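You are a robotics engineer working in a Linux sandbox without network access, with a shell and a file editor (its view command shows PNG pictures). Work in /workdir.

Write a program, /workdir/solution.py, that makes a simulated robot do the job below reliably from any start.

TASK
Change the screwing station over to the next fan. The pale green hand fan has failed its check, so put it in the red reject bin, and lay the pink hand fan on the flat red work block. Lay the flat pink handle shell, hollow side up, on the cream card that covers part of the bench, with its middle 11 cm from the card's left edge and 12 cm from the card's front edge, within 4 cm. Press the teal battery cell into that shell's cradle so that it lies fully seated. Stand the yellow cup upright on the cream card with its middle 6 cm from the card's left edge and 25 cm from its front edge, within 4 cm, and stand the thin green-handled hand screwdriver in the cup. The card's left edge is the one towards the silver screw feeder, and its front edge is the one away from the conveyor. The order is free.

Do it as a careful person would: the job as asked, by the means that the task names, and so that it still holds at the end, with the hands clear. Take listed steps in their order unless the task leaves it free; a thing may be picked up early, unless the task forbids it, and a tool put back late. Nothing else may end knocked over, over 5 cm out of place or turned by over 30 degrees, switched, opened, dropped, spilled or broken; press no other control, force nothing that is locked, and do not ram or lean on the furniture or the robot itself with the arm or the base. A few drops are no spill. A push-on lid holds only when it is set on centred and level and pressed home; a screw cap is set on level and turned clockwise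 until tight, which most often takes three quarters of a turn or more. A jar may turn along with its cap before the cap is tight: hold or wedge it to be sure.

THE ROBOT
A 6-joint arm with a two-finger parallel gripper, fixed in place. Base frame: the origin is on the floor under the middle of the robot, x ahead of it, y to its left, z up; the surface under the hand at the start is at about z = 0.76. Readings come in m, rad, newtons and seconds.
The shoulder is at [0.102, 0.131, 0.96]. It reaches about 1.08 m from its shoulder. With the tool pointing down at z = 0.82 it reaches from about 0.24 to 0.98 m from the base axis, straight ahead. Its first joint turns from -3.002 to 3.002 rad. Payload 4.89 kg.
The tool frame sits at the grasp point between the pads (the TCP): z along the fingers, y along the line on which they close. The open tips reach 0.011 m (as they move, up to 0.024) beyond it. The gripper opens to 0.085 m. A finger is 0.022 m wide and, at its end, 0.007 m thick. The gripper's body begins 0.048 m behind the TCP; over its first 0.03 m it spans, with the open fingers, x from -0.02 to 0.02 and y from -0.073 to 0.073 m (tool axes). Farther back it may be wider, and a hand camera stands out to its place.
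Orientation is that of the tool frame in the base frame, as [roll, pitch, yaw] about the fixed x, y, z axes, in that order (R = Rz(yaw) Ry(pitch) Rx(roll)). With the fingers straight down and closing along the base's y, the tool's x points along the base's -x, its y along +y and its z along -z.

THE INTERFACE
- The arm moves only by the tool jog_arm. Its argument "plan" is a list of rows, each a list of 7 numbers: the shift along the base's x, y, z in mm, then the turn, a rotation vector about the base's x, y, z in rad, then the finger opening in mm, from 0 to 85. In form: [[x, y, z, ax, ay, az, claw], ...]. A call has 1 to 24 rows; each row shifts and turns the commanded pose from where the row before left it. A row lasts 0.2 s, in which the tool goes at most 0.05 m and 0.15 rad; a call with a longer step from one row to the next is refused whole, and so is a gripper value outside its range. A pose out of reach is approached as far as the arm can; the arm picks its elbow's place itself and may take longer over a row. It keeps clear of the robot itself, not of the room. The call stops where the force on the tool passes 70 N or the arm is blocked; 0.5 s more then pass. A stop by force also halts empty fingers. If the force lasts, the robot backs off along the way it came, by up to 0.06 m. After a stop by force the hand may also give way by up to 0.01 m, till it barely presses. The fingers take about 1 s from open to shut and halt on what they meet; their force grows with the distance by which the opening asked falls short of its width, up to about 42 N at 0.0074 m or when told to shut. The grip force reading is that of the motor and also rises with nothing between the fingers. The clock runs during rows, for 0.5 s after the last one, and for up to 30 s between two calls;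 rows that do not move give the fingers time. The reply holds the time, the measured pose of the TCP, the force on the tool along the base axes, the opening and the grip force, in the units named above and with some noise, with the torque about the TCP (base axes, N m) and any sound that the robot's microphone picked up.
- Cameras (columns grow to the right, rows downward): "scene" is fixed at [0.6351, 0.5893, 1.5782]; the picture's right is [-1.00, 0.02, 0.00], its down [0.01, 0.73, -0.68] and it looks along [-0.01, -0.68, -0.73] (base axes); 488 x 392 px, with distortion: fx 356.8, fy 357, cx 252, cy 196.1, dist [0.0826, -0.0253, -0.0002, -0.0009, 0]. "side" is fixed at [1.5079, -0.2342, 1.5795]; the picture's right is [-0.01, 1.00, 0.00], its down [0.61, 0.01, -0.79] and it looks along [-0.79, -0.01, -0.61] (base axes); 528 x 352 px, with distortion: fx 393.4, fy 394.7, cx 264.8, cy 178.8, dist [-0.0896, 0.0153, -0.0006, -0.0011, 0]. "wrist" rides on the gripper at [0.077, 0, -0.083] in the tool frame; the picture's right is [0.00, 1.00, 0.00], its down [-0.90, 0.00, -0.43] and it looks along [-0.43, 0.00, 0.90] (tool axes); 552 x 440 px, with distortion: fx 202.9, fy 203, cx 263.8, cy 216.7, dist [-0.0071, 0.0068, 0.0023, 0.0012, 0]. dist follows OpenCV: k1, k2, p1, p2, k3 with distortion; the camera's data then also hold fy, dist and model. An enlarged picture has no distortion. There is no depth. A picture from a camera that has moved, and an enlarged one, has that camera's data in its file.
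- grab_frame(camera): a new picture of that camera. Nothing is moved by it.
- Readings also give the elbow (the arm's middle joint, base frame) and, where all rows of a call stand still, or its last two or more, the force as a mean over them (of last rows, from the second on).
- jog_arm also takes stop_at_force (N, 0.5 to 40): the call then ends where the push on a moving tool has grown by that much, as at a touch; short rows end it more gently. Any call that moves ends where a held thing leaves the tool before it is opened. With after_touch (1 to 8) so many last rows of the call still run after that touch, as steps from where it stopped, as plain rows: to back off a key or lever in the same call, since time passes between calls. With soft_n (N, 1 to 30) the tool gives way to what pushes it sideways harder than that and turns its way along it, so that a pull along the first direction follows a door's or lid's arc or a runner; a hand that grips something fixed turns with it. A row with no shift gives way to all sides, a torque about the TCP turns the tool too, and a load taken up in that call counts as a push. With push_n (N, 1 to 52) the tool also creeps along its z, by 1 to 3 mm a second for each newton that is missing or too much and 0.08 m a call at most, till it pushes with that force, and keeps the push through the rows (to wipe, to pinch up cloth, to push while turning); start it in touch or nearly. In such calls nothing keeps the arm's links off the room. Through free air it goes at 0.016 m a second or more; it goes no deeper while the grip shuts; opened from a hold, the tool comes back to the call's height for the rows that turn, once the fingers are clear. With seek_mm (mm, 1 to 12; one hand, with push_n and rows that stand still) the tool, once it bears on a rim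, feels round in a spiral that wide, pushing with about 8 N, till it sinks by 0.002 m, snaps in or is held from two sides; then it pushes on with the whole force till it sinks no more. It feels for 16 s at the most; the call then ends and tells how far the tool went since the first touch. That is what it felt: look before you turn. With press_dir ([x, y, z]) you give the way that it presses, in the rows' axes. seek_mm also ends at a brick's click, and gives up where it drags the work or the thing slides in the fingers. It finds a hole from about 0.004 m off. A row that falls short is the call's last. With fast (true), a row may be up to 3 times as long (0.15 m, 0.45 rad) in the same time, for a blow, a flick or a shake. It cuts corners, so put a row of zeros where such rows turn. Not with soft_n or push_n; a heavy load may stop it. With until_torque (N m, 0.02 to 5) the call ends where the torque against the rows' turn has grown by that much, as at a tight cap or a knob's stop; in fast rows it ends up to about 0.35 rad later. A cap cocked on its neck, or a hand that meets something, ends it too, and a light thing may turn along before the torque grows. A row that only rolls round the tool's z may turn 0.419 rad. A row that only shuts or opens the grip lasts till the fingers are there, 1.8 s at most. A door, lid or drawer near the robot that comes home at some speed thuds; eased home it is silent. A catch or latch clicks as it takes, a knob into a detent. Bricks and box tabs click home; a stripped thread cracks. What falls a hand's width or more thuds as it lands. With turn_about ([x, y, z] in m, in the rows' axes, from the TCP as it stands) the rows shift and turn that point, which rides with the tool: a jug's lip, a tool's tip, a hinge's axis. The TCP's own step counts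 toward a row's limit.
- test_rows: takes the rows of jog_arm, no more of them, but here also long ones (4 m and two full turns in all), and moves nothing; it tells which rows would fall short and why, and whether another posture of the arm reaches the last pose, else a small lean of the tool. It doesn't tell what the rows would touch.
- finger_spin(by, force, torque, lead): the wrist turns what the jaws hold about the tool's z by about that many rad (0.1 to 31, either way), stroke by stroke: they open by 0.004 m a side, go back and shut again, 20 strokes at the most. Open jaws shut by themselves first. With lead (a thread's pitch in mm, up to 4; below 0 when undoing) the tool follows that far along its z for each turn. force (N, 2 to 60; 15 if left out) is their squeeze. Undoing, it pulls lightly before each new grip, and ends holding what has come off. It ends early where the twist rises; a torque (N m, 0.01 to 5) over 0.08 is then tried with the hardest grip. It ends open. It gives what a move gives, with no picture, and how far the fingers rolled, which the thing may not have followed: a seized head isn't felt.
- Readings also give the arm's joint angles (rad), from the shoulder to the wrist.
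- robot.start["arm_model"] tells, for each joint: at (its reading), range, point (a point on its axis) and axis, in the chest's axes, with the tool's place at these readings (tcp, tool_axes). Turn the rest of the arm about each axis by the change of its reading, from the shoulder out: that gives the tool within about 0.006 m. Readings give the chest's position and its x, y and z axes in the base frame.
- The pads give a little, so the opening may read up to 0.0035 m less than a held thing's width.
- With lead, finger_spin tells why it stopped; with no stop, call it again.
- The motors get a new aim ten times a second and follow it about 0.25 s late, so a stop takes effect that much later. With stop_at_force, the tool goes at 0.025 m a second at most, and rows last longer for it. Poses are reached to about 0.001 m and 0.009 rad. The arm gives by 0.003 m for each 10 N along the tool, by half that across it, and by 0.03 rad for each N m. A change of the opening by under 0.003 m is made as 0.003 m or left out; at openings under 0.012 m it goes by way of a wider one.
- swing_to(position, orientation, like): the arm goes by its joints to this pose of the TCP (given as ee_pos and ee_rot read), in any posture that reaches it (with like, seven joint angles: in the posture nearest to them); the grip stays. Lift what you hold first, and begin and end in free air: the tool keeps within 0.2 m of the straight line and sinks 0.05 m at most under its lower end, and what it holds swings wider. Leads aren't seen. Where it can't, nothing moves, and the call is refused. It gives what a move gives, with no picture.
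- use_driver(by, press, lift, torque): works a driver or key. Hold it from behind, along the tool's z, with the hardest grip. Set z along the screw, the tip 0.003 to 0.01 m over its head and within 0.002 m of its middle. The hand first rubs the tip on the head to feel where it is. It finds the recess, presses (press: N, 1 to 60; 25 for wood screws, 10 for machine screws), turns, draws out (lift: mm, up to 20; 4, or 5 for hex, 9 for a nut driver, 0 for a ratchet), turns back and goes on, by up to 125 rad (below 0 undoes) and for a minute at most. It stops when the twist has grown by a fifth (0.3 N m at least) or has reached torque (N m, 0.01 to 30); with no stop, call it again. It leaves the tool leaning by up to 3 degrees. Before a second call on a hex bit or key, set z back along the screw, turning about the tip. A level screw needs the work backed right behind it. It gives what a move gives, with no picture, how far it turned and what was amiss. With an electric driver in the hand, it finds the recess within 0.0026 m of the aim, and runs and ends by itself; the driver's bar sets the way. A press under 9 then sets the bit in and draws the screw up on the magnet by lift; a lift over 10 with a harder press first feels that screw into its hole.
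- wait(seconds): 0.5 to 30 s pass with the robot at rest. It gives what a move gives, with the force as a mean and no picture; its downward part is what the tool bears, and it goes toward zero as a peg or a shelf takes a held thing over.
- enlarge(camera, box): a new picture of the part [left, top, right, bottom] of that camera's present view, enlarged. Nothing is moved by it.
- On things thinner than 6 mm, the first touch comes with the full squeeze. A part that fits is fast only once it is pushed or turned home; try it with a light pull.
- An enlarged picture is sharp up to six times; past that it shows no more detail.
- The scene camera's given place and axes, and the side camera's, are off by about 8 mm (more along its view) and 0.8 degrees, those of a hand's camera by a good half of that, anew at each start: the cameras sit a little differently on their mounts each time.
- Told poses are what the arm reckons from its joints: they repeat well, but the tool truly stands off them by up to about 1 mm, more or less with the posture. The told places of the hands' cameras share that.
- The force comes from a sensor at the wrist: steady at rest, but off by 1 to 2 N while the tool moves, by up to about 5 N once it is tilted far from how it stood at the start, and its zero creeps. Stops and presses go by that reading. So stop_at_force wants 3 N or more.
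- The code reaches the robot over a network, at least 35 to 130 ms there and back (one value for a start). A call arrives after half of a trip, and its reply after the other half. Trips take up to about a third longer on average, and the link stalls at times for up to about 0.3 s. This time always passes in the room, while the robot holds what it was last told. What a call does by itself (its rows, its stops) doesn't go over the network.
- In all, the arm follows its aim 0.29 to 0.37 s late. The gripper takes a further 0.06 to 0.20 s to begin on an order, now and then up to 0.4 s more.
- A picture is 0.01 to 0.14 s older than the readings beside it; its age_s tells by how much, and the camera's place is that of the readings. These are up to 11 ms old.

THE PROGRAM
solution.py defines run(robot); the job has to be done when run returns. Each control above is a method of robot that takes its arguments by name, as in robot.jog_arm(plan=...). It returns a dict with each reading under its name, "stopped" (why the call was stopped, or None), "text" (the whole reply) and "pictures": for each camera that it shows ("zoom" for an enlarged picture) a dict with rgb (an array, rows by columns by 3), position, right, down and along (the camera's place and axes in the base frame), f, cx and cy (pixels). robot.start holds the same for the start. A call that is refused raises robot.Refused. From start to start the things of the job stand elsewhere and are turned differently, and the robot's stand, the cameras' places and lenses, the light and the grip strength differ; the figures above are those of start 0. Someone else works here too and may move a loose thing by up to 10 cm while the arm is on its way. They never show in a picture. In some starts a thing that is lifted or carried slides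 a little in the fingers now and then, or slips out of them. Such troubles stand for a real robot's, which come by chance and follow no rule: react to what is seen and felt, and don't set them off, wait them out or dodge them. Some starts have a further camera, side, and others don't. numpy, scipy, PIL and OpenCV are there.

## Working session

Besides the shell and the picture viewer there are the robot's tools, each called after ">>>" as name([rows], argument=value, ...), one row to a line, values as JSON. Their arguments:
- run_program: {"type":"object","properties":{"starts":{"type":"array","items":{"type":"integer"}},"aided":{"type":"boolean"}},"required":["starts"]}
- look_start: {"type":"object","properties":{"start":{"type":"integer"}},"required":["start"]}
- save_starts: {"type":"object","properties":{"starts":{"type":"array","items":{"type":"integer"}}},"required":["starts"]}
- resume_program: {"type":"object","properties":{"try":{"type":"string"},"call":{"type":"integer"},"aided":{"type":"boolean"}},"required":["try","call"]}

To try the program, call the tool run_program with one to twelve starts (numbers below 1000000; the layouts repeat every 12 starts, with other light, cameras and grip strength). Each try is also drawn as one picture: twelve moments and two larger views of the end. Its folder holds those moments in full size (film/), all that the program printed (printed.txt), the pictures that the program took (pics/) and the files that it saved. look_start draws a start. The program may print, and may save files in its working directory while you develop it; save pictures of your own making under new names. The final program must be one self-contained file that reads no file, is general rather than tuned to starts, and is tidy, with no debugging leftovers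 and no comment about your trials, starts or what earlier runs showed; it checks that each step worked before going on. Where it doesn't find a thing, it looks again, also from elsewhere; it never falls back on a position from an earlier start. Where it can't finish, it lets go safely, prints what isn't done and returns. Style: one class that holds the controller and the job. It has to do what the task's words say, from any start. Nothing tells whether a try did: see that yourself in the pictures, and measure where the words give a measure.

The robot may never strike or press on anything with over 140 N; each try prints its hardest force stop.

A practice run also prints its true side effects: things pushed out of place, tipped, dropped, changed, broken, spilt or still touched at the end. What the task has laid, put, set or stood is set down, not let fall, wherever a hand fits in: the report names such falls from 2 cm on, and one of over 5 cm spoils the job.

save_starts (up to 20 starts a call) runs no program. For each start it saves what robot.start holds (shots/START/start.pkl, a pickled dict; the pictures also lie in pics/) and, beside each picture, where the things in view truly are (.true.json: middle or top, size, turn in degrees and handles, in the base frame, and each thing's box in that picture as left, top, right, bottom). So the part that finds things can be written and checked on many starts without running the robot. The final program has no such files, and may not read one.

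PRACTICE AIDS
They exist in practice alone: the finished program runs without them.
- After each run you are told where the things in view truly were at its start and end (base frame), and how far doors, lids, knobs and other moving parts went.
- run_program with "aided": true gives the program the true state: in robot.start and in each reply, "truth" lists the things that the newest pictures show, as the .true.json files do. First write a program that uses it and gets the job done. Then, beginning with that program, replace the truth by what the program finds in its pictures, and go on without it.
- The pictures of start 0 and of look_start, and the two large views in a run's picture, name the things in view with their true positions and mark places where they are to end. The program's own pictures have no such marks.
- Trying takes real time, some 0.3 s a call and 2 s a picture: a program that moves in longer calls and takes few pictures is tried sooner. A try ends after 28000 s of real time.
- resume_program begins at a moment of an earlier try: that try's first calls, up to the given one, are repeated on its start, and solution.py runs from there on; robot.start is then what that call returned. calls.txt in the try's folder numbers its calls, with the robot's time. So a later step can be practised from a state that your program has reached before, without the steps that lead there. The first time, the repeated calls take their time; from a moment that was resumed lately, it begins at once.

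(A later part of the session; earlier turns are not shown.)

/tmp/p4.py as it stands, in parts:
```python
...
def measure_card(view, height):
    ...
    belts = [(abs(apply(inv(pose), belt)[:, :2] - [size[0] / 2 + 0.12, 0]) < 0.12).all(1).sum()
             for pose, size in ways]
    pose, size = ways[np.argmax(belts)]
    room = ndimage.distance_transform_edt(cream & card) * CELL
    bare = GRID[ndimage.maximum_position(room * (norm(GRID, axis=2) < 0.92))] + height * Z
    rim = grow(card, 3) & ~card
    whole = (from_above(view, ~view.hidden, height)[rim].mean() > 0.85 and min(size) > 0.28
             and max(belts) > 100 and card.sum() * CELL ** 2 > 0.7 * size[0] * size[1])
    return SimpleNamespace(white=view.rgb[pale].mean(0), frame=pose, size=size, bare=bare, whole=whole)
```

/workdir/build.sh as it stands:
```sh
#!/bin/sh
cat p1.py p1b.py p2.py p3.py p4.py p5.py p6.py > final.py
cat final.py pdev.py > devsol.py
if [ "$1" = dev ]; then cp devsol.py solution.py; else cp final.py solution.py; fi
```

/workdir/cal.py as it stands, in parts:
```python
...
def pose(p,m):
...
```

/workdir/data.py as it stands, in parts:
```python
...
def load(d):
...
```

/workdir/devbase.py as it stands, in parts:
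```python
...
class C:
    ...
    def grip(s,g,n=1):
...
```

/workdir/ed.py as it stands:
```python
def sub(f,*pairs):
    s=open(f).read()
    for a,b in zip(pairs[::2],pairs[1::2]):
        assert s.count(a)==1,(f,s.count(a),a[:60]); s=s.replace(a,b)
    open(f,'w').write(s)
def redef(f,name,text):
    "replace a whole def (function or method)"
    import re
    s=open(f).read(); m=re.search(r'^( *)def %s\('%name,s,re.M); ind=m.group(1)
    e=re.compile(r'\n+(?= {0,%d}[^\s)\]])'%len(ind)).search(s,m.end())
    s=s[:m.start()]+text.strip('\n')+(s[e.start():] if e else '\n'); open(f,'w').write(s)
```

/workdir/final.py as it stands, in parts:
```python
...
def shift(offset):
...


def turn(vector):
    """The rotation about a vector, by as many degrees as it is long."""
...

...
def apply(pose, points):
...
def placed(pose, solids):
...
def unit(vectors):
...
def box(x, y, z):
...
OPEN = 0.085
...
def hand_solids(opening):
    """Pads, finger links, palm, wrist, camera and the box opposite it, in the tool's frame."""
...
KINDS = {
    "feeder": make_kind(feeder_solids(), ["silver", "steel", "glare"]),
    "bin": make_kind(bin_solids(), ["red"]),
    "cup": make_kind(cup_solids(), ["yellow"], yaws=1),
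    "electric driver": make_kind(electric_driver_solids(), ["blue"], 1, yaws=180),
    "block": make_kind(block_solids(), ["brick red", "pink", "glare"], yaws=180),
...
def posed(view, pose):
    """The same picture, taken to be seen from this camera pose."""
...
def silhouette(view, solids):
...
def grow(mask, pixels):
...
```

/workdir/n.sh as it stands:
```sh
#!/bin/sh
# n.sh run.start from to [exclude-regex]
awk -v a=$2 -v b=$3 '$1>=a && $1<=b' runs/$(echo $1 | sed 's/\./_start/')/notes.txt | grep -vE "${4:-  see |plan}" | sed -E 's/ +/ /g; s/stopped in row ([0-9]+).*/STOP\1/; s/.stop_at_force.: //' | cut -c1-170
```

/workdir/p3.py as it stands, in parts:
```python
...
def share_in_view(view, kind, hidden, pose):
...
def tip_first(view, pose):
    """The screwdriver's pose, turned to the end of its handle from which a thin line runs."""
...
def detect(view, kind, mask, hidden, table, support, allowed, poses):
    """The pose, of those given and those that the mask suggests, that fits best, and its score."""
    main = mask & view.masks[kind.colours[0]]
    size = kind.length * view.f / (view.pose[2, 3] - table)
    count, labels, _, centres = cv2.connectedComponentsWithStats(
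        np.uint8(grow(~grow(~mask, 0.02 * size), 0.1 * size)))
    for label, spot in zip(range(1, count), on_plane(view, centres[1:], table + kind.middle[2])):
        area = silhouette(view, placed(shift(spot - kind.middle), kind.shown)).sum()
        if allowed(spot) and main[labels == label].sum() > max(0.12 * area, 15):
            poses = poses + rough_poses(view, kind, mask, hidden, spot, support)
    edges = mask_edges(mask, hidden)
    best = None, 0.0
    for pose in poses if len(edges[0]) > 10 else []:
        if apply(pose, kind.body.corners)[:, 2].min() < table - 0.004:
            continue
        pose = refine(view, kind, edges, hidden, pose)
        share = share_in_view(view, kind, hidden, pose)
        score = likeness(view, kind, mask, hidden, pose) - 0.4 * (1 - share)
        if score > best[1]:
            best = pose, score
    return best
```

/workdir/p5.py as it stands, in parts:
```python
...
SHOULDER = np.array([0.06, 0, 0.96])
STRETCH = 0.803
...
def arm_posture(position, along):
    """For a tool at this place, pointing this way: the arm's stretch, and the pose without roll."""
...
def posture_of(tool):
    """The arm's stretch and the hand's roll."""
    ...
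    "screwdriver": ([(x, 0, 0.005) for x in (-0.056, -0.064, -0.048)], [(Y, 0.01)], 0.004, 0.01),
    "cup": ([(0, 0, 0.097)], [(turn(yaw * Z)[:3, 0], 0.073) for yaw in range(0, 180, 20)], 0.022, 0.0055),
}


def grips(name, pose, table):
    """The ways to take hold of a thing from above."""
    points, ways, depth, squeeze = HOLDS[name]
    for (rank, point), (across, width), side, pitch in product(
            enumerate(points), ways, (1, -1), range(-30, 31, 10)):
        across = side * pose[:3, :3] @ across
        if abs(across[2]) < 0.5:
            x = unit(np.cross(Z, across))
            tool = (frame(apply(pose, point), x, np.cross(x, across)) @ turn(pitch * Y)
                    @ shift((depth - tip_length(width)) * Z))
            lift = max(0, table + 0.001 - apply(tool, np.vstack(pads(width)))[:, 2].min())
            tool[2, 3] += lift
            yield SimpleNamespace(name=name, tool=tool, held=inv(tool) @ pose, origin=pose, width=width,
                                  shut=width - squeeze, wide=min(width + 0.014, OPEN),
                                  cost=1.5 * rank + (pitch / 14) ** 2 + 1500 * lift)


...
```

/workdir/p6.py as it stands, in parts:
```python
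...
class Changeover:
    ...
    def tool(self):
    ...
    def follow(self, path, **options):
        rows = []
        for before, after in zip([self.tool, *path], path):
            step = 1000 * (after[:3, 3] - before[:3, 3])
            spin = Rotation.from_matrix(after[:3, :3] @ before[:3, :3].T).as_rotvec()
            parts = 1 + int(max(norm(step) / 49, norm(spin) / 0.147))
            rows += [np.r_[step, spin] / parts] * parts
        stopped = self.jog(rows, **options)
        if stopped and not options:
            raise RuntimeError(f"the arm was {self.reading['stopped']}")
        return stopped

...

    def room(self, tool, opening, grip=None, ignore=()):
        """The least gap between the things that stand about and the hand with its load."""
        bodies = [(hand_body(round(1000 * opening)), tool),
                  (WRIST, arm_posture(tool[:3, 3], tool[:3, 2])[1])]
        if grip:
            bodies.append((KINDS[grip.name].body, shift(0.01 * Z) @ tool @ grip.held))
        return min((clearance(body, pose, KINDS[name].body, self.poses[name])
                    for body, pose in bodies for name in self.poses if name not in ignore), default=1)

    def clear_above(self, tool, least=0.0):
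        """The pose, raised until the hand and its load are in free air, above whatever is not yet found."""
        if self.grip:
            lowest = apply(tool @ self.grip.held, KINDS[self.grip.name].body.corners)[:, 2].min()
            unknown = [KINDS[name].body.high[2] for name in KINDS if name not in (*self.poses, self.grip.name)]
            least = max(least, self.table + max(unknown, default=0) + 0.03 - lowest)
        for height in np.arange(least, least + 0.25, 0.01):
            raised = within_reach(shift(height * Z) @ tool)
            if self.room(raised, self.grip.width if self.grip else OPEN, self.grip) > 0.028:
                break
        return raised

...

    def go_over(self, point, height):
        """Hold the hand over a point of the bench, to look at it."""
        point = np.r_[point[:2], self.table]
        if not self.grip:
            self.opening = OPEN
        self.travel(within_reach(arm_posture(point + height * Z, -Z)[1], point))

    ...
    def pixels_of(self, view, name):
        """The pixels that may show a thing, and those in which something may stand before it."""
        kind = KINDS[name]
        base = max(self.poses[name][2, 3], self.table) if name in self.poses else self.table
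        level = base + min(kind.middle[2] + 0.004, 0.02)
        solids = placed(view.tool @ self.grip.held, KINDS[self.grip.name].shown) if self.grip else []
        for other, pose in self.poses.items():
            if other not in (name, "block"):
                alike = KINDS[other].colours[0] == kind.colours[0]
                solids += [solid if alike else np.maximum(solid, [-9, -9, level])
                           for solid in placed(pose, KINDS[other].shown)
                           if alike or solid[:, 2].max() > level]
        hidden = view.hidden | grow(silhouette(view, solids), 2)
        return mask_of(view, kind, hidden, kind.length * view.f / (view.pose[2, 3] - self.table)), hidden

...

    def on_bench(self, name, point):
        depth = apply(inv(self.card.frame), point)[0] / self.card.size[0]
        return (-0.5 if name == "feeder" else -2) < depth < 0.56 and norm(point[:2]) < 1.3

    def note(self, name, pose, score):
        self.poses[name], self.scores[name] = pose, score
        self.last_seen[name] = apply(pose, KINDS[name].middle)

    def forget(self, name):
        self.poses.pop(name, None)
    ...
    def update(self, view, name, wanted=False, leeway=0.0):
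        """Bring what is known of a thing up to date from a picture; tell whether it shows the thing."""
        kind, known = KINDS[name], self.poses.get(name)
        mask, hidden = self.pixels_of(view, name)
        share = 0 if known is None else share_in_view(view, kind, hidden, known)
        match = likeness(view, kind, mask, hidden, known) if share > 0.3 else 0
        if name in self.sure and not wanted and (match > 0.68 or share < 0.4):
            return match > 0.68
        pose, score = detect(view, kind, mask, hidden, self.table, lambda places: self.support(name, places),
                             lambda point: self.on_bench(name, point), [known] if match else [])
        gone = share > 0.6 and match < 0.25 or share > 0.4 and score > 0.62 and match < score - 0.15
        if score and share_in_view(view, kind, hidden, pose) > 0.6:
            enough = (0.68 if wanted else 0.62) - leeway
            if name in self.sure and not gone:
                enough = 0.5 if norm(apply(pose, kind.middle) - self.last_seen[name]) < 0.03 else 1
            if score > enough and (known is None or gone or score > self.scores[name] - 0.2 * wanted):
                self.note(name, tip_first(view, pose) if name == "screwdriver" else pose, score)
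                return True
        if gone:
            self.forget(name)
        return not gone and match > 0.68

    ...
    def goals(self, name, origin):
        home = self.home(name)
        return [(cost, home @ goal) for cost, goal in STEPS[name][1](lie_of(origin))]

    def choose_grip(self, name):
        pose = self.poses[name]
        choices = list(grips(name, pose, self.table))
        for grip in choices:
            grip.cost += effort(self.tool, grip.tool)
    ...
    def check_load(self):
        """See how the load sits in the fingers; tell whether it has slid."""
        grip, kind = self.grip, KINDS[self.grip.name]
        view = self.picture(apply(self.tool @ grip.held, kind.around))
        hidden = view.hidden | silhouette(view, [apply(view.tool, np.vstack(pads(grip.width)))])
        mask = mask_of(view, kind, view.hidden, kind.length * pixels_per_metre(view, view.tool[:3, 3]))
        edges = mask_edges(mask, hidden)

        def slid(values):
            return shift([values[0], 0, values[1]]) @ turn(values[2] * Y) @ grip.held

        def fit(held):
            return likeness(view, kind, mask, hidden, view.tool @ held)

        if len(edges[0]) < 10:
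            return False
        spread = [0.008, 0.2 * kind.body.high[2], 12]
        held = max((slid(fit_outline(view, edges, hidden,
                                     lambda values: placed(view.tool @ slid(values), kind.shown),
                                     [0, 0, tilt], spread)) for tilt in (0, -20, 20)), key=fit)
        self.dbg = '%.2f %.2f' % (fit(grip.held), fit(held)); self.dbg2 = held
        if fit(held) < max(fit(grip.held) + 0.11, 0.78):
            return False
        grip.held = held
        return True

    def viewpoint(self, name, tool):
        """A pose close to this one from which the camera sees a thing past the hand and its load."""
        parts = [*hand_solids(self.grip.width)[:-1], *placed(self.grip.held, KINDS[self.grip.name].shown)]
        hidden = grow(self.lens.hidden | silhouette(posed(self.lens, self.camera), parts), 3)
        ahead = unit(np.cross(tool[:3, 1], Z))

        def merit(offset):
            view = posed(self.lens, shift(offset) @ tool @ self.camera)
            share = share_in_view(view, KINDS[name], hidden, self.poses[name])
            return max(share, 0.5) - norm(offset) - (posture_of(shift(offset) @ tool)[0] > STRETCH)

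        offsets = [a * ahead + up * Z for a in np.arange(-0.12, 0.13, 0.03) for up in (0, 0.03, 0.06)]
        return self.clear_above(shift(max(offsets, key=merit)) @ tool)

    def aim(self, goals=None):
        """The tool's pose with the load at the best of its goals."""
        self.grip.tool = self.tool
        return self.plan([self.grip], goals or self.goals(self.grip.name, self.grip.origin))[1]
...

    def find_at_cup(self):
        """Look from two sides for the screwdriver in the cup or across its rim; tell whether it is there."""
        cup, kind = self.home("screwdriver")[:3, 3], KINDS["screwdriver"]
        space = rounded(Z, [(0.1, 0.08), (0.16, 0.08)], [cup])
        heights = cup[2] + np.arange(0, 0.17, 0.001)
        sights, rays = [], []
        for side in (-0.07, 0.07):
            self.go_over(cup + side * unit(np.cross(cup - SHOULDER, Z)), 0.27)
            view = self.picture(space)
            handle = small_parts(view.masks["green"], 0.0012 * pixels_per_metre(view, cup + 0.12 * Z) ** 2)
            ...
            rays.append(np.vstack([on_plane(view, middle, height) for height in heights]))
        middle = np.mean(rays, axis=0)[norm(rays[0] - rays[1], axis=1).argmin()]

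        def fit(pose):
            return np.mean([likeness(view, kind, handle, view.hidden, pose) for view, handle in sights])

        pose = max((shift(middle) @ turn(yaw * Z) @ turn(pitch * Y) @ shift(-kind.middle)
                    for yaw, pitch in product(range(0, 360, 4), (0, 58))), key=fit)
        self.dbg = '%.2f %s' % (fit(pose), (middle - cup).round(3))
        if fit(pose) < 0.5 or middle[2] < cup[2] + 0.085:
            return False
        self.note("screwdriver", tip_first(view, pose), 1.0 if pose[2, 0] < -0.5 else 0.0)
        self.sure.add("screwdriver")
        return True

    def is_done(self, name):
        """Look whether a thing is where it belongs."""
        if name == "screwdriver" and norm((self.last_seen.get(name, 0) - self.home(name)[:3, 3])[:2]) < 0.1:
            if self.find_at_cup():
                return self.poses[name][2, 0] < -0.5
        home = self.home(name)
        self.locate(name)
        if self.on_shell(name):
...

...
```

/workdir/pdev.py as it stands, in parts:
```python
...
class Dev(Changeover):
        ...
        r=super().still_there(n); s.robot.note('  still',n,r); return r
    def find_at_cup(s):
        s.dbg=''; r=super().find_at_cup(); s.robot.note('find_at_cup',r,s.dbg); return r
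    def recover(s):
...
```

View /workdir/v/a.png

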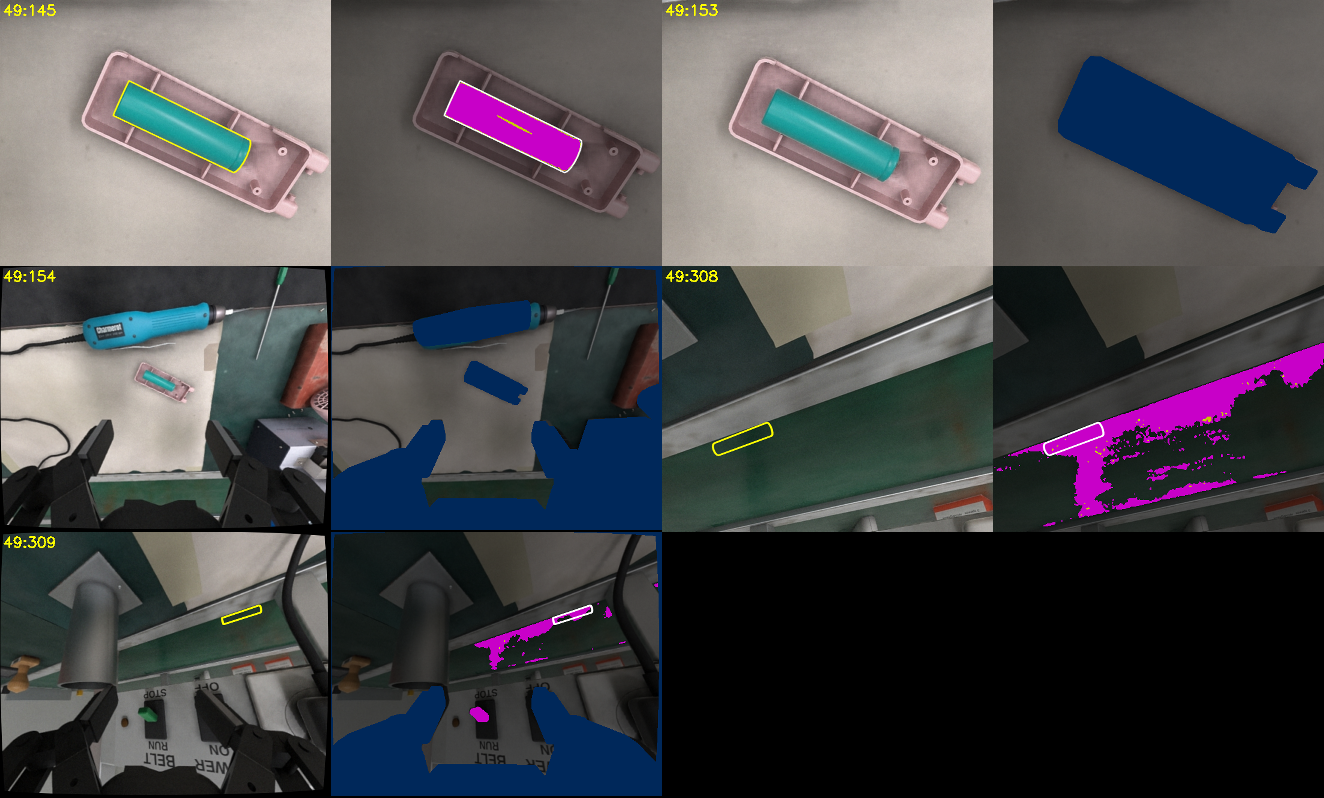

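```bash
cd /workdir && export OMP_NUM_THREADS=1 && ./n.sh 009.59 151 166 "  see " | cut -c1-170; ./n.sh 009.59 201 206 "  see " | cut -c1-150; python3 rl.py 009.59:162,164,201 009.58:$(grep "load screw" runs/009_start58/notes.txt | awk '{print $1}' | head -1); cp v/a.png v/b.png; python3 rp.py 3 .6 009.59:206,208,209; python3 -c "
import cv2,numpy as np
a,b=cv2.imread('v/a.png'),cv2.imread('v/b.png'); w=max(a.shape[1],b.shape[1])
cv2.imwrite('v/a.png',np.vstack([np.pad(x,((0,0),(0,w-x.shape[1]),(0,0))) for x in (b,a)]))"
```

```text
151 308.4 SEE screwdriver True (0.7165 -0.2063 0.7605 y-46.0 p-0 t0) 0.96 d0.3
151 308.4 plan screwdriver grip (0.6777 -0.1660 0.7856 y-46.0 p-0 t180) 1.9 put (0.8204 -0.4896 0.8960 y140.0 p67 t113) thing (0.8214 -0.4904 0.8346 y140.0 p67 t67) 0.1s
152 311.5 jog 5 [0.6777, -0.1659, 0.8158] F [-0.3, 0.2, 0.0] g 24.0 0.0236 0.1 
153 312.5 jog 1 [0.6776, -0.1659, 0.8157] F [-0.1, 0.3, 0.2] g 24.0 0.0236 0.1 
154 312.5 still screwdriver True
155 315.4 jog 10 {4.5} [0.6782, -0.1662, 0.7839] F [-1.2, 0.4, 3.2] g 24.0 0.0236 0.4 
156 317.0 jog 1 [0.678, -0.1665, 0.7842] F [-1.8, 0.1, 5.7] g 0.0 0.0099 39.9 
157 318.8 jog 5 [0.6779, -0.1663, 0.8242] F [-0.3, 0.4, -0.9] g 0.0 0.0099 39.9 
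157 318.8 held screwdriver [0.717, -0.206, 0.804] -136.0 90 [55.8 -0.7 20.1] 
157 318.8 put
157 318.8 plan screwdriver grip (0.6779 -0.1663 0.8242 y-46.1 p0 t180) 1.9 put (0.8204 -0.4896 0.8960 y140.0 p67 t113) thing (0.8214 -0.4904 0.8346 y140.0 p67 t67) 0.0s
158 324.4 jog 24 [0.7075, -0.3118, 0.9449] F [-0.7, -0.9, -1.0] g 0.0 0.0099 40.1 
158 324.4 held screwdriver [0.673, -0.351, 0.917] 115.0 77 [55.7 0.2 20.1] 
159 329.0 jog 19 [0.7289, -0.4131, 1.0166] F [-1.6, -1.3, -1.6] g 0.0 0.0099 39.6 
159 329.0 held screwdriver [0.726, -0.411, 0.958] 50.0 23 [55.3 0. 19.7] 
160 329.0 SEE cup True (0.8031 -0.4758 0.7605 y-0.3 p-0 t0) 0.82 d1.1
160 329.0 plan screwdriver grip (0.7289 -0.4131 1.0166 y140.8 p67 t113) 1.9 put (0.8193 -0.4895 0.8960 y139.7 p67 t113) thing (0.8202 -0.4903 0.8346 y139.7 p67 t67) 0.0s
161 331.8 jog 9 [0.8193, -0.4887, 1.0116] F [-2.0, -1.4, -0.9] g 0.0 0.0099 40.0 
161 331.8 held screwdriver [0.817, -0.487, 0.953] 49.0 23 [55.1 0. 20.1] 
162 331.8 load screwdriver True [-1. 0. 0.8] -9.7 0.67 0.86
162 331.8 plan screwdriver grip (0.8193 -0.4887 1.0116 y140.1 p67 t113) 1.9 put (0.8184 -0.4887 0.8956 y139.7 p57 t123) thing (0.8202 -0.4903 0.8346 y139.7 p67 t67) 0.0s
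163 333.8 jog 5 [0.8185, -0.4886, 1.0119] F [-1.5, -1.4, -0.8] g 0.0 0.0099 39.7 
163 333.8 held screwdriver [0.808, -0.48, 0.955] 49.0 33 [55.1 -0.6 19.6] 
164 333.8 load screwdriver False [0. 0. 0.] 0.0 0.82 0.83
165 336.2 jog 21 {4.5} [0.8181, -0.4885, 0.9825] F [-1.1, -0.8, -0.8] g 0.0 0.0099 39.9 STOP2
165 336.2 truth cup [0.804, -0.489, 0.815] -15.0 10 MOVED 14
165 336.2 held screwdriver [0.807, -0.479, 0.926] 49.0 34 [55.6 0.1 17.8] 
166 337.7 jog 4 [0.8182, -0.4886, 1.013] F [-1.6, -1.6, -1.6] g 0.0 0.0099 39.6 
166 337.7 truth cup [0.803, -0.48, 0.81] -15.0 0 MOVED 10
166 337.7 held screwdriver [0.807, -0.479, 0.957] 49.0 34 [55.2 0.1 17.6] 
201 395.6 load screwdriver False [ 0. -0. 0.] 0.0 0.79 0.86
202 402.5 jog 21 {4.5} [0.8454, -0.5139, 0.8964] F [-1.6, -1.9, 0.6] g 0.0 0.0099 39.7 STOP14
202 402.5 held screwdriver [0.842, -0.511, 0.836] -5.0 23 [57.4 0.3 19.3] 
202 402.5 let_go
203 403.6 jog 1 [0.8453, -0.5139, 0.8964] F [-1.4, -2.0, -0.6] g 24.0 0.0243 0.1 
203 403.6 truth screwdriver [0.844, -0.513, 0.834] -4.0 26 
204 405.4 jog 5 [0.8453, -0.5139, 0.9363] F [-1.4, -1.6, -1.3] g 24.0 0.0243 0.1 
205 409.0 jog 14 [0.837, -0.4249, 1.0284] F [-0.9, 0.0, -0.1] g 85.0 0.0851 0.1 
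206 409.0 find_at_cup False 
206 409.0 locate screwdriver
009_start59 162 screwdriver True [-1.   0.   0.8] -9.7 0.67 0.86
009_start59 164 screwdriver False [0. 0. 0.] 0.0 0.82 0.83
009_start59 201 screwdriver False [ 0. -0.  0.] 0.0 0.79 0.86
009_start58 149 screwdriver False [0. 0. 0.] 0.0 0.36 0.41
```

View /workdir/v/a.png

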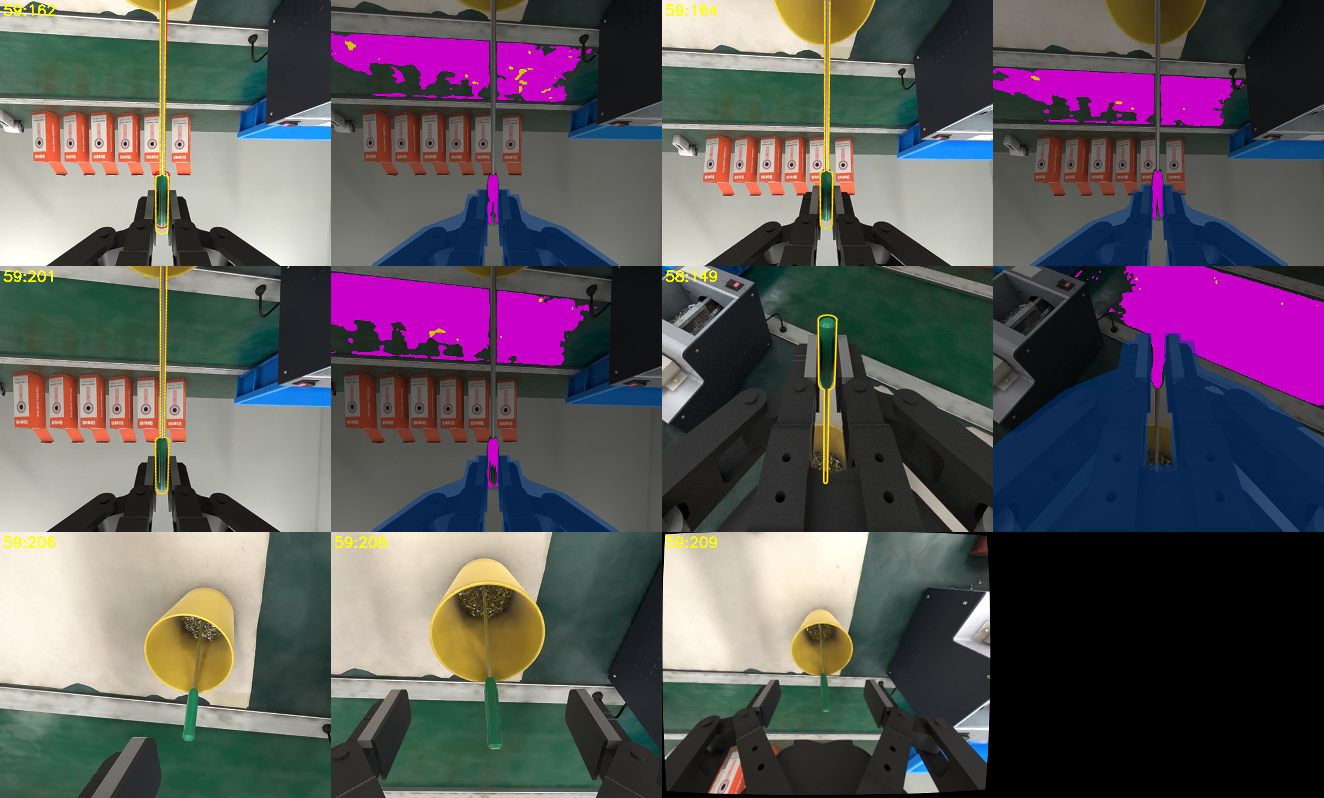

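```bash
cd /workdir && export OMP_NUM_THREADS=1 && for f in runs/00[89]*/notes.txt; do grep -B2 "load screw" $f | grep "held screw" | head -1 | sed -E 's/.*\] [-0-9.]+ ([0-9]+) .*/\1/' | tr '\n' ' '; done; echo; ./n.sh 009.55 70 104 "  see |plan|jog [1-9] " | cut -c1-130; python3 rm.py pink=009.55:$(./n.sh 009.55 79 104 | grep "SEE pink" | awk '{print $1}' | tr '\n' ',' | sed 's/,$//')
```

```text
23 23 23 23 23 23 23 23 23 23 23 22 23 23 23 23 23 23 23 23 23 23 
 71 132.1 SEE pink fan True (0.6508 -0.4513 0.7640 y-57.1 p-3 t3) 0.96 kept
 74 136.2 still pink fan True
 77 141.3 held pink fan [0.65, -0.448, 0.814] -57.0 4 [-12.8 1. 11.8] 
 77 141.3 put
 78 143.2 jog 20 [0.6927, -0.3959, 0.8773] F [0.1, 0.4, 0.5] g 12.0 0.0125 0.0 STOP7
 78 143.2 held pink fan [0.675, -0.43, 0.784] -56.0 4 [-16.8 -34.1 93.5] SLID [ -4. -35.1 81.7]
 78 143.2 TROUBLE the pink fan slipped out of the fingers
 79 144.9 locate pink fan
 83 149.8 SEE pink fan True (0.6762 -0.4322 0.7640 y-56.2 p-3 t3) 0.96 d0.7
 83 149.8 is_done pink fan False
 83 149.8 pick pink fan
 85 152.6 SEE pink fan True (0.6762 -0.4322 0.7640 y-56.2 p-3 t3) 0.96 kept
 88 156.8 still pink fan True
 91 161.8 held pink fan [0.675, -0.43, 0.814] -56.0 4 [-12.7 0.1 12. ] 
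 91 161.8 put
 92 166.3 jog 19 [0.8851, -0.2329, 0.9781] F [-0.9, -1.4, 2.4] g 12.0 0.0239 33.8 
 92 166.3 held pink fan [0.895, -0.242, 0.951] -43.0 7 [-13. 0.3 27.3] SLID [-0.3 0.2 15.3]
 93 166.3 SEE block True (0.8155 -0.1782 0.7607 y47.3 p-0 t0) 0.99 d1.8
 94 169.4 jog 10 [0.7974, -0.1505, 0.9189] F [0.2, 0.1, -1.0] g 12.0 0.0239 34.0 
 94 169.4 held pink fan [0.808, -0.159, 0.891] -43.0 8 [-14. 0.8 27.7] 
 95 169.4 load pink fan True [-4.1 0. 8.6] 20.5 0.73 0.86
 96 172.0 held pink fan [0.809, -0.161, 0.905] -43.0 10 [-13. 1. 29.3] 
 97 172.0 load pink fan False [-0. 0. 0.] -0.0 0.67 0.75
 98 176.6 jog 21 {4.5} [0.7928, -0.1459, 0.8415] F [0.5, 0.6, -1.5] g 12.0 0.0239 33.6 STOP6
 98 176.6 held pink fan [0.809, -0.16, 0.819] -43.0 9 [-12.2 0.7 28.6] 
 98 176.6 let_go
 99 177.9 truth pink fan [0.809, -0.159, 0.812] -35.0 10 
100 179.5 locate pink fan
101 182.4 jog 11 [0.8152, -0.2009, 0.965] F [0.1, 0.3, 0.3] g 85.0 0.0847 0.1 
102 182.4 SEE pink fan True (0.8080 -0.1613 0.8029 y-36.9 p-3 t3) 0.61 d0.9
102 182.4 is_done pink fan True
102 182.4 locate shell
103 187.5 jog 18 [0.372, -0.3833, 0.9184] F [0.0, 0.1, 0.0] g 85.0 0.0847 0.0 
104 187.5 SEE shell True (0.3668 -0.3828 0.7607 y35.6 p-0 t0) 0.97 d5.2
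104 187.5 is_done shell False
104 187.5 pick shell
009_start55 83 pink fan (0.6762 -0.4322 0.7640 y-56.1 p-3 t3) 0.96 known (0.6766 -0.4329 0.7640 y-56.7 p-3 t3) [218. 205. 184.]
009_start55 85 pink fan (0.6772 -0.4314 0.7640 y-56.1 p-3 t3) 0.71 known (0.6762 -0.4322 0.7640 y-56.2 p-3 t3) [218. 205. 184.]
009_start55 102 pink fan (0.8103 -0.1601 0.7907 y-38.3 p-0 t0) 0.60 known (0.8089 -0.1610 0.8029 y-42.6 p-3 t3) [218. 205. 184.]
```

View /workdir/v/a.png

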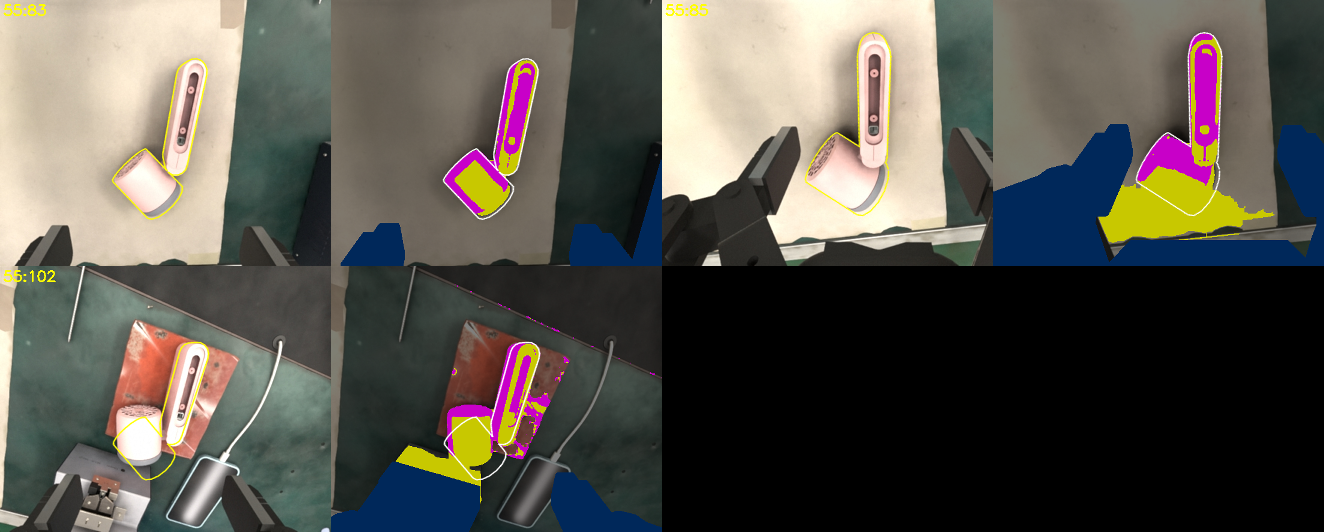

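```bash
cd /workdir && export OMP_NUM_THREADS=1 && python3 rl.py 009.55:93,95,97 009.52:$(grep "load pink" runs/009_start52/notes.txt | awk '{print $1}' | head -1); for s in 48 49 50 51 52 53 54 55 56 57 58 59; do echo "== $s $(grep -E "SLID|MOVED|still.*False|load.*True|HEARD" runs/009_start$s/notes.txt | sed -E 's/ +/ /g; s/^ ?([0-9]+) [0-9.]+ /\1 /; s/(held|truth) ([a-z ]+) \[.*(SLID|MOVED)/\2 \3/' | head -14 | tr '\n' '|')"; done
```

```text
009_start55 93 pink fan True [1.9 0.  2. ] 5.0 0.55 0.98
009_start55 95 pink fan True [-4.2  0.   8.8] 20.5 0.73 0.85
009_start55 97 pink fan False [-0.  0.  0.] -0.0 0.67 0.75
009_start52 59 pink fan False [ 0. -0.  0.] 0.0 0.90 0.93
== 48 40 green fan MOVED 11|97 battery MOVED 57|98 battery MOVED 24|99 still battery False|
== 49 61 green fan MOVED 10|76 pink fan SLID [-1.6 0.2 1.7]|95 shell SLID [-3.9 46.5 39.2]|107 shell MOVED 8|307 HEARD click|310 HEARD click|
== 50 41 green fan MOVED 24|143 load screwdriver True [-2.8 0. 0.7] -0.8 0.76 0.97|
== 51 45 green fan MOVED 12|
== 52 41 green fan MOVED 11|
== 53 44 green fan MOVED 12|90 battery MOVED 53|91 battery MOVED 41|92 still battery False|
== 54 56 green fan MOVED 10|101 battery MOVED 55|102 battery MOVED 36|103 still battery False|163 screwdriver SLID [ 2.1 -0.2 0.4]|
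== 55 58 green fan SLID [0.6 1.5 1.8]|62 green fan SLID [-0.9 0.1 1.9]|63 green fan MOVED 16|78 pink fan SLID [ -4. -35.1 81.7]|92 pink fan SLID [-0.3 0.2 15.3]|95 load pink fan True [-4.1 0. 8.6] 20.5 0.73 0.86|
== 56 41 green fan MOVED 11|
== 57 50 green fan MOVED 12|
== 58 47 green fan MOVED 11|
== 59 51 green fan MOVED 12|80 shell MOVED 60|82 still shell False|162 load screwdriver True [-1. 0. 0.8] -9.7 0.67 0.86|165 cup MOVED 14|166 cup MOVED 10|172 cup MOVED 25|172 screwdriver SLID [ 0. 0.5 -3. ]|173 cup MOVED 21|179 cup MOVED 28|186 HEARD thud|186 screwdriver MOVED 20|228 HEARD click|231 HEARD click|
```

View /workdir/v/a.png

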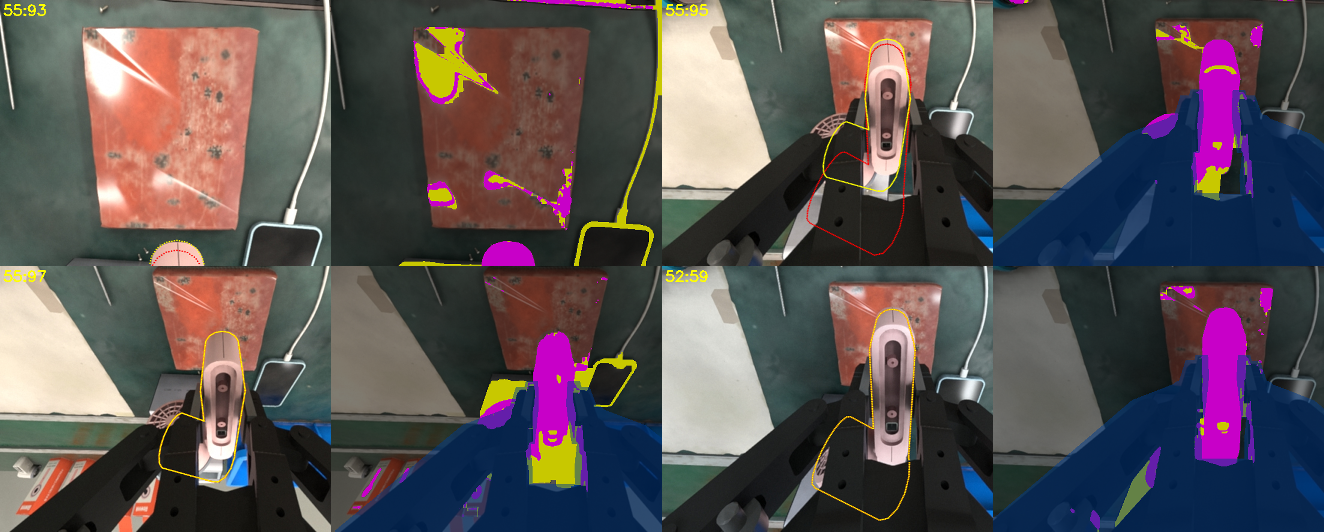

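```bash
cd /workdir && export OMP_NUM_THREADS=1
cat > /tmp/e.py <<'EOF'
import sys; sys.path.insert(0,'/workdir')
from ed import *
sub('p4.py','''    return SimpleNamespace(white=view.rgb[pale].mean(0), frame=pose, size=size, bare=bare, whole=whole)''',
'''    return SimpleNamespace(white=view.rgb[pale].mean(0), frame=pose, size=size, bare=bare,
                           whole=whole, left=1)''')
sub('p5.py','''def grips(name, pose, table):''','''def grips(name, pose, table):''',
'''0.022, 0.0055),
}
''','''0.022, 0.0055),
}
# How far the heavy end may sink when a fan slides in the fingers.
SAG = {"green fan": 0.045, "pink fan": 0.03}
''')
sub('p6.py','''            raise RuntimeError(f"the arm was {self.reading['stopped']}")''',
'''            raise LookupError(f"no free way was found, the arm was {self.reading['stopped']}")''',
'''    def room(self, tool, opening, grip=None, ignore=()):''','''    def room(self, tool, opening, grip=None, ignore=(), sag=0.0):''',
'''shift(0.01 * Z) @ tool @ grip.held))''','''shift((0.01 - sag) * Z) @ tool @ grip.held))''',
'''    def clear_above(self, tool, least=0.0):''','''    def in_free_air(self, tool):
        if not self.grip:
            return self.room(tool, OPEN) > 0.028
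        return self.room(tool, self.grip.width, self.grip, sag=SAG.get(self.grip.name, 0)) > 0.028

    def clear_above(self, tool, least=0.0):''',
'''            if self.room(raised, self.grip.width if self.grip else OPEN, self.grip) > 0.028:''','''            if self.in_free_air(raised):''',
'''    def go_over(self, point, height):''','''    def go_over(self, point, height, roll=0.0):''',
'''arm_posture(point + height * Z, -Z)[1], point))''','''arm_posture(point + height * Z, -Z)[1] @ turn(roll * Z), point))''',
'''            if other not in (name, "block"):''','''            if other not in (name, "block") and (name, other) != ("battery", "shell"):''',
'''        share = 0 if known is None else''','''        share = 0 if known is None else''',
'''        kind, known = KINDS[name], self.poses.get(name)
        mask,''','''        kind, known = KINDS[name], self.poses.get(name)
        if name == "screwdriver" and self.stands(name) and not wanted:
            return False
        mask,''',
'''    def note(self, name, pose, score):''','''    def stands(self, name):
        return name in self.poses and self.poses[name][2, 0] < -0.5

    def note(self, name, pose, score):''',
'''                return self.poses[name][2, 0] < -0.5''','''                return self.stands(name)''',
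'''        grip, kind = self.grip, KINDS[self.grip.name]
        view =''','''        grip, kind = self.grip, KINDS[self.grip.name]
        if grip.width < 0.02:
            return False
        view =''',
'''"""See how the load sits in the fingers; tell whether it has slid."""''','''"""See how the load sits in the fingers, if it is wide enough to show; tell whether it has slid."""''',
'''        sights, rays = [], []
''','''        roll = np.copysign(135, posture_of(self.tool)[1])
        sights, rays = [], []
''',
'''unit(np.cross(cup - SHOULDER, Z)), 0.27)''','''unit(np.cross(cup - SHOULDER, Z)), 0.27, roll)''',
'''        """Look from two sides for the screwdriver in the cup or across its rim; tell whether it is there."""''',
'''        """Look from two sides for the screwdriver in the cup or across its rim; tell whether it is there.

        The camera is rolled to the far side, so that the green belt is not behind the green handle.
        """''')
redef('p6.py','on_bench','''
    def on_bench(self, name, point):
        """Tell whether a place is in the work area: before the belt and clear of the switch box."""
        depth, side = apply(inv(self.card.frame), point)[:2] / self.card.size
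        if name == "feeder":
            return abs(depth) < 0.56 and norm(point[:2]) < 1.3
        rightmost = -0.15 if depth > 0 else -0.5
        return -2 < depth < 0.5 and side * self.card.left > rightmost and norm(point[:2]) < 1.3
''')
redef('p6.py','viewpoint','''
    def viewpoint(self, name, tool):
        """A pose close to this one from which the camera sees a thing past the hand and its load."""
        parts = [*hand_solids(self.grip.width)[:-1], *placed(self.grip.held, KINDS[self.grip.name].shown)]
        hidden = grow(self.lens.hidden | silhouette(posed(self.lens, self.camera), parts), 3)
        ahead = unit(np.cross(tool[:3, 1], Z))

        def merit(pose):
            view = posed(self.lens, pose @ self.camera)
            share = share_in_view(view, KINDS[name], hidden, self.poses[name])
            return max(share, 0.5) - norm((pose - tool)[:3, 3])

        poses = [shift(step * ahead + up * Z) @ tool
                 for step, up in product(np.arange(-0.12, 0.13, 0.03), (0, 0.03, 0.06))]
        free = [pose for pose in poses if posture_of(pose)[0] < STRETCH and self.in_free_air(pose)]
        return max([tool, *free], key=merit)
''')
sub('p3.py','''        if score > best[1]:
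''','''        if score > best[1] and allowed(apply(pose, kind.middle)):
''')
EOF
python3 /tmp/e.py; ./build.sh dev; (python3 fake.py 0 & python3 fake.py 2; wait); grep -E "still|TROUBLE|is_done|find_at" o2.txt | tr -s ' ' | tail -14 | tr '\n' '|'; ./n.sh 009.49 36 62 "  see |plan|jog [1-9] " | cut -c1-120;  ./n.sh 009.50 36 41 "  see " | cut -c1-170
```

```text
2 165  190.8 end cpu 21 [' 24   28.6 table 0.76 marks (0.6721 -0.4876 0.7600 y-45.0 p-0 t0) (0.7994 -0.5442 0.7600 y-45.0 p-0 t0) [0.43133515 0.57982761]']
0 161  176.4 end cpu 24 [' 22   28.4 table 0.76 marks (0.6371 -0.4526 0.7600 y-45.0 p-0 t0) (0.7644 -0.5092 0.7600 y-45.0 p-0 t0) [0.43133515 0.57982761]']
116 129.2 still cup True|126 141.2 is_done cup True|128 144.0 is_done screwdriver False|133 146.4 still screwdriver True|140 157.6 still cup True|148 166.8 find_at_cup True 0.86 [ 0.057 -0.002 0.12 ]|148 166.8 is_done screwdriver True|151 174.8 is_done green fan True|153 178.8 is_done pink fan True|155 181.4 is_done shell True|158 182.2 is_done battery True|160 183.8 is_done cup True|165 190.8 find_at_cup True 0.89 [ 0.056 -0.002 0.117]|165 190.8 is_done screwdriver True| 36 65.8 SEE green fan True (0.8411 -0.2152 0.7909 y-134.9 p-0 t0) 0.93 d5.4
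 39 71.1 still green fan True
 41 74.6 truth green fan [0.845, -0.211, 0.81] -134.0 0 
 42 76.1 held green fan [0.846, -0.21, 0.81] -134.0 0 [ 7.6 0.3 50.2] 
 42 76.1 TROUBLE the green fan slipped out of the fingers
 43 77.7 locate green fan
 44 81.6 jog 16 [0.8515, -0.2053, 1.0406] F [-0.1, -0.1, -1.1] g 85.0 0.0851 0.0 
 47 84.6 SEE green fan True (0.8426 -0.2066 0.7909 y-134.4 p-0 t0) 0.96 d0.8
 47 84.6 is_done green fan False
 47 84.6 pick green fan
 48 90.6 jog 16 [0.8521, -0.1964, 0.9007] F [-0.1, -0.1, 0.1] g 85.0 0.0851 0.0 
 49 90.6 SEE green fan True (0.8408 -0.2116 0.7909 y-134.2 p-0 t0) 0.94 d5.3
 52 95.7 still green fan True
 54 99.2 truth green fan [0.844, -0.208, 0.81] -134.0 0 
 55 100.6 held green fan [0.844, -0.208, 0.84] -134.0 0 [ 9.7 -0.1 21. ] 
 55 100.6 put
 56 105.7 jog 21 [0.9595, 0.143, 0.9457] F [-0.1, -0.5, -1.4] g 12.0 0.024 35.2 
 56 105.7 held green fan [0.958, 0.136, 0.924] -115.0 7 [ 9.4 -0.5 20.8] 
 57 105.7 SEE bin True (0.9417 0.1072 0.7609 y-116.0 p-0 t0) 0.99 kept
 58 107.8 held green fan [0.957, 0.137, 0.925] -116.0 8 [ 9. 0.6 20.7] 
 59 107.8 load green fan False [ 0. -0. 0.] 0.0 0.90 0.90
 60 115.5 jog 21 {4.5} [0.959, 0.1438, 0.8184] F [0.9, -0.8, -0.3] g 12.0 0.024 34.8 STOP15
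 60 115.5 held green fan [0.955, 0.137, 0.797] -116.0 3 [ 9. 0.7 20.9] 
 60 115.5 let_go
 61 116.7 truth green fan [0.957, 0.138, 0.787] -116.0 3 MOVED 10
 62 119.2 locate green fan
 36 78.7 jog 4 [0.9514, 0.2999, 0.965] F [-0.7, -0.1, -0.4] g 12.0 0.024 44.8 
 36 78.7 held green fan [0.983, 0.284, 0.942] -35.0 16 [33. -0.3 26.3] 
 37 78.7 SEE bin True (1.0073 0.2450 0.7604 y142.6 p-0 t0) 0.98 kept
 37 78.7 plan green fan grip (0.9514 0.2999 0.9650 y-38.0 p-4 t165) 4.0 put (0.9518 0.2998 0.8342 y-37.6 p-1 t170) thing (0.9794 0.2884 0.7903 y-35.8 p9 t13) 0.0s
 38 80.8 jog 4 [0.9511, 0.2999, 0.9598] F [-0.8, 0.0, -1.4] g 12.0 0.024 44.7 
 38 80.8 held green fan [0.982, 0.284, 0.937] -35.0 16 [32.5 0.1 26. ] 
 39 80.8 load green fan False [-0. 0. 0.] 0.0 0.93 0.97
 40 88.2 jog 21 {4.5} [0.9525, 0.2999, 0.8354] F [0.2, 1.1, 0.9] g 12.0 0.024 45.1 STOP14
 40 88.2 held green fan [0.982, 0.283, 0.811] -35.0 13 [32.9 0. 25.8] 
 40 88.2 let_go
 41 89.5 jog 1 [0.9523, 0.2996, 0.8344] F [0.0, -0.5, 0.8] g 38.0 0.0384 0.1 
 41 89.5 truth green fan [0.975, 0.287, 0.788] -32.0 4 MOVED 24
```

```bash
cd /workdir && export OMP_NUM_THREADS=1 && cat > /tmp/e.py <<'EOF'
import sys; sys.path.insert(0,'/workdir')
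from ed import *
sub('p6.py','''    def find_at_cup(self):''','''    def find_at_cup(self, roll):''',
'''        roll = np.copysign(135, posture_of(self.tool)[1])
        sights''','''        sights''',
'''.argmin()]

        def fit(pose):''','''.argmin()]
        low = middle[2] < cup[2] + 0.085
        if low and norm((middle - cup)[:2]) > 0.03:
            return False

        def fit(pose):''',
'''product(range(0, 360, 4), (0, 58))), key=fit)''','''product(range(0, 360, 4), (-60,) if low else (0, 60))), key=fit)''',
'''        if fit(pose) < 0.5 or middle[2] < cup[2] + 0.085:''','''        if fit(pose) < 0.5:''',
'''tip_first(view, pose), 1.0 if pose[2, 0] < -0.5 else 0.0)''','''tip_first(view, pose), 0.0)''',
'''self.poses[name][2, 0] < -0.5''','''abs(self.poses[name][2, 0]) > 0.5''',
'''        if name == "screwdriver" and norm((self.last_seen.get(name, 0) - self.home(name)[:3, 3])[:2]) < 0.1:
            if self.find_at_cup():
                return self.stands(name)
        home = self.home(name)
''','''        home = self.home(name)
        if name == "screwdriver" and norm((self.last_seen.get(name, 0) - home[:3, 3])[:2]) < 0.15:
            roll = np.copysign(135, posture_of(self.tool)[1])
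            if self.find_at_cup(roll) or self.find_at_cup(-roll):
                return self.stands(name)
            self.forget(name)
''')
sub('pdev.py',"def find_at_cup(s):","def find_at_cup(s,roll):","super().find_at_cup()","super().find_at_cup(roll)")
EOF
python3 /tmp/e.py; ./build.sh dev; (python3 fake.py 0 & python3 fake.py 11; wait); grep -E "still|TROUBLE|is_done|find_at" o11.txt | tr -s ' ' | tail -4 | tr '\n' '|'
```

```text
0 161  176.4 end cpu 27 [' 22   28.4 table 0.76 marks (0.6371 -0.4526 0.7600 y-45.0 p-0 t0) (0.7644 -0.5092 0.7600 y-45.0 p-0 t0) [0.43133515 0.57982761]']
Traceback (most recent call last):
  File "/workdir/fake.py", line 54, in <module>
    p=run(Fake(n),False); open('o%s.txt'%n,'w').write('\n'.join(p.lines)); print(n,p.lines[-1],[l for l in p.lines if 'marks' in l])
          ~~~~^^^
  File "/workdir/fake.py", line 13, in __init__
    s.P={k:shift([*T[k][0][:2],.79 if k=='green fan' else .76])@turn(T[k][1]*Z)@KINDS[k].rests[k=='pink fan'] for k in KINDS}
                   ~^^^
KeyError: 'bin'
grep: o11.txt: No such file or directory
```

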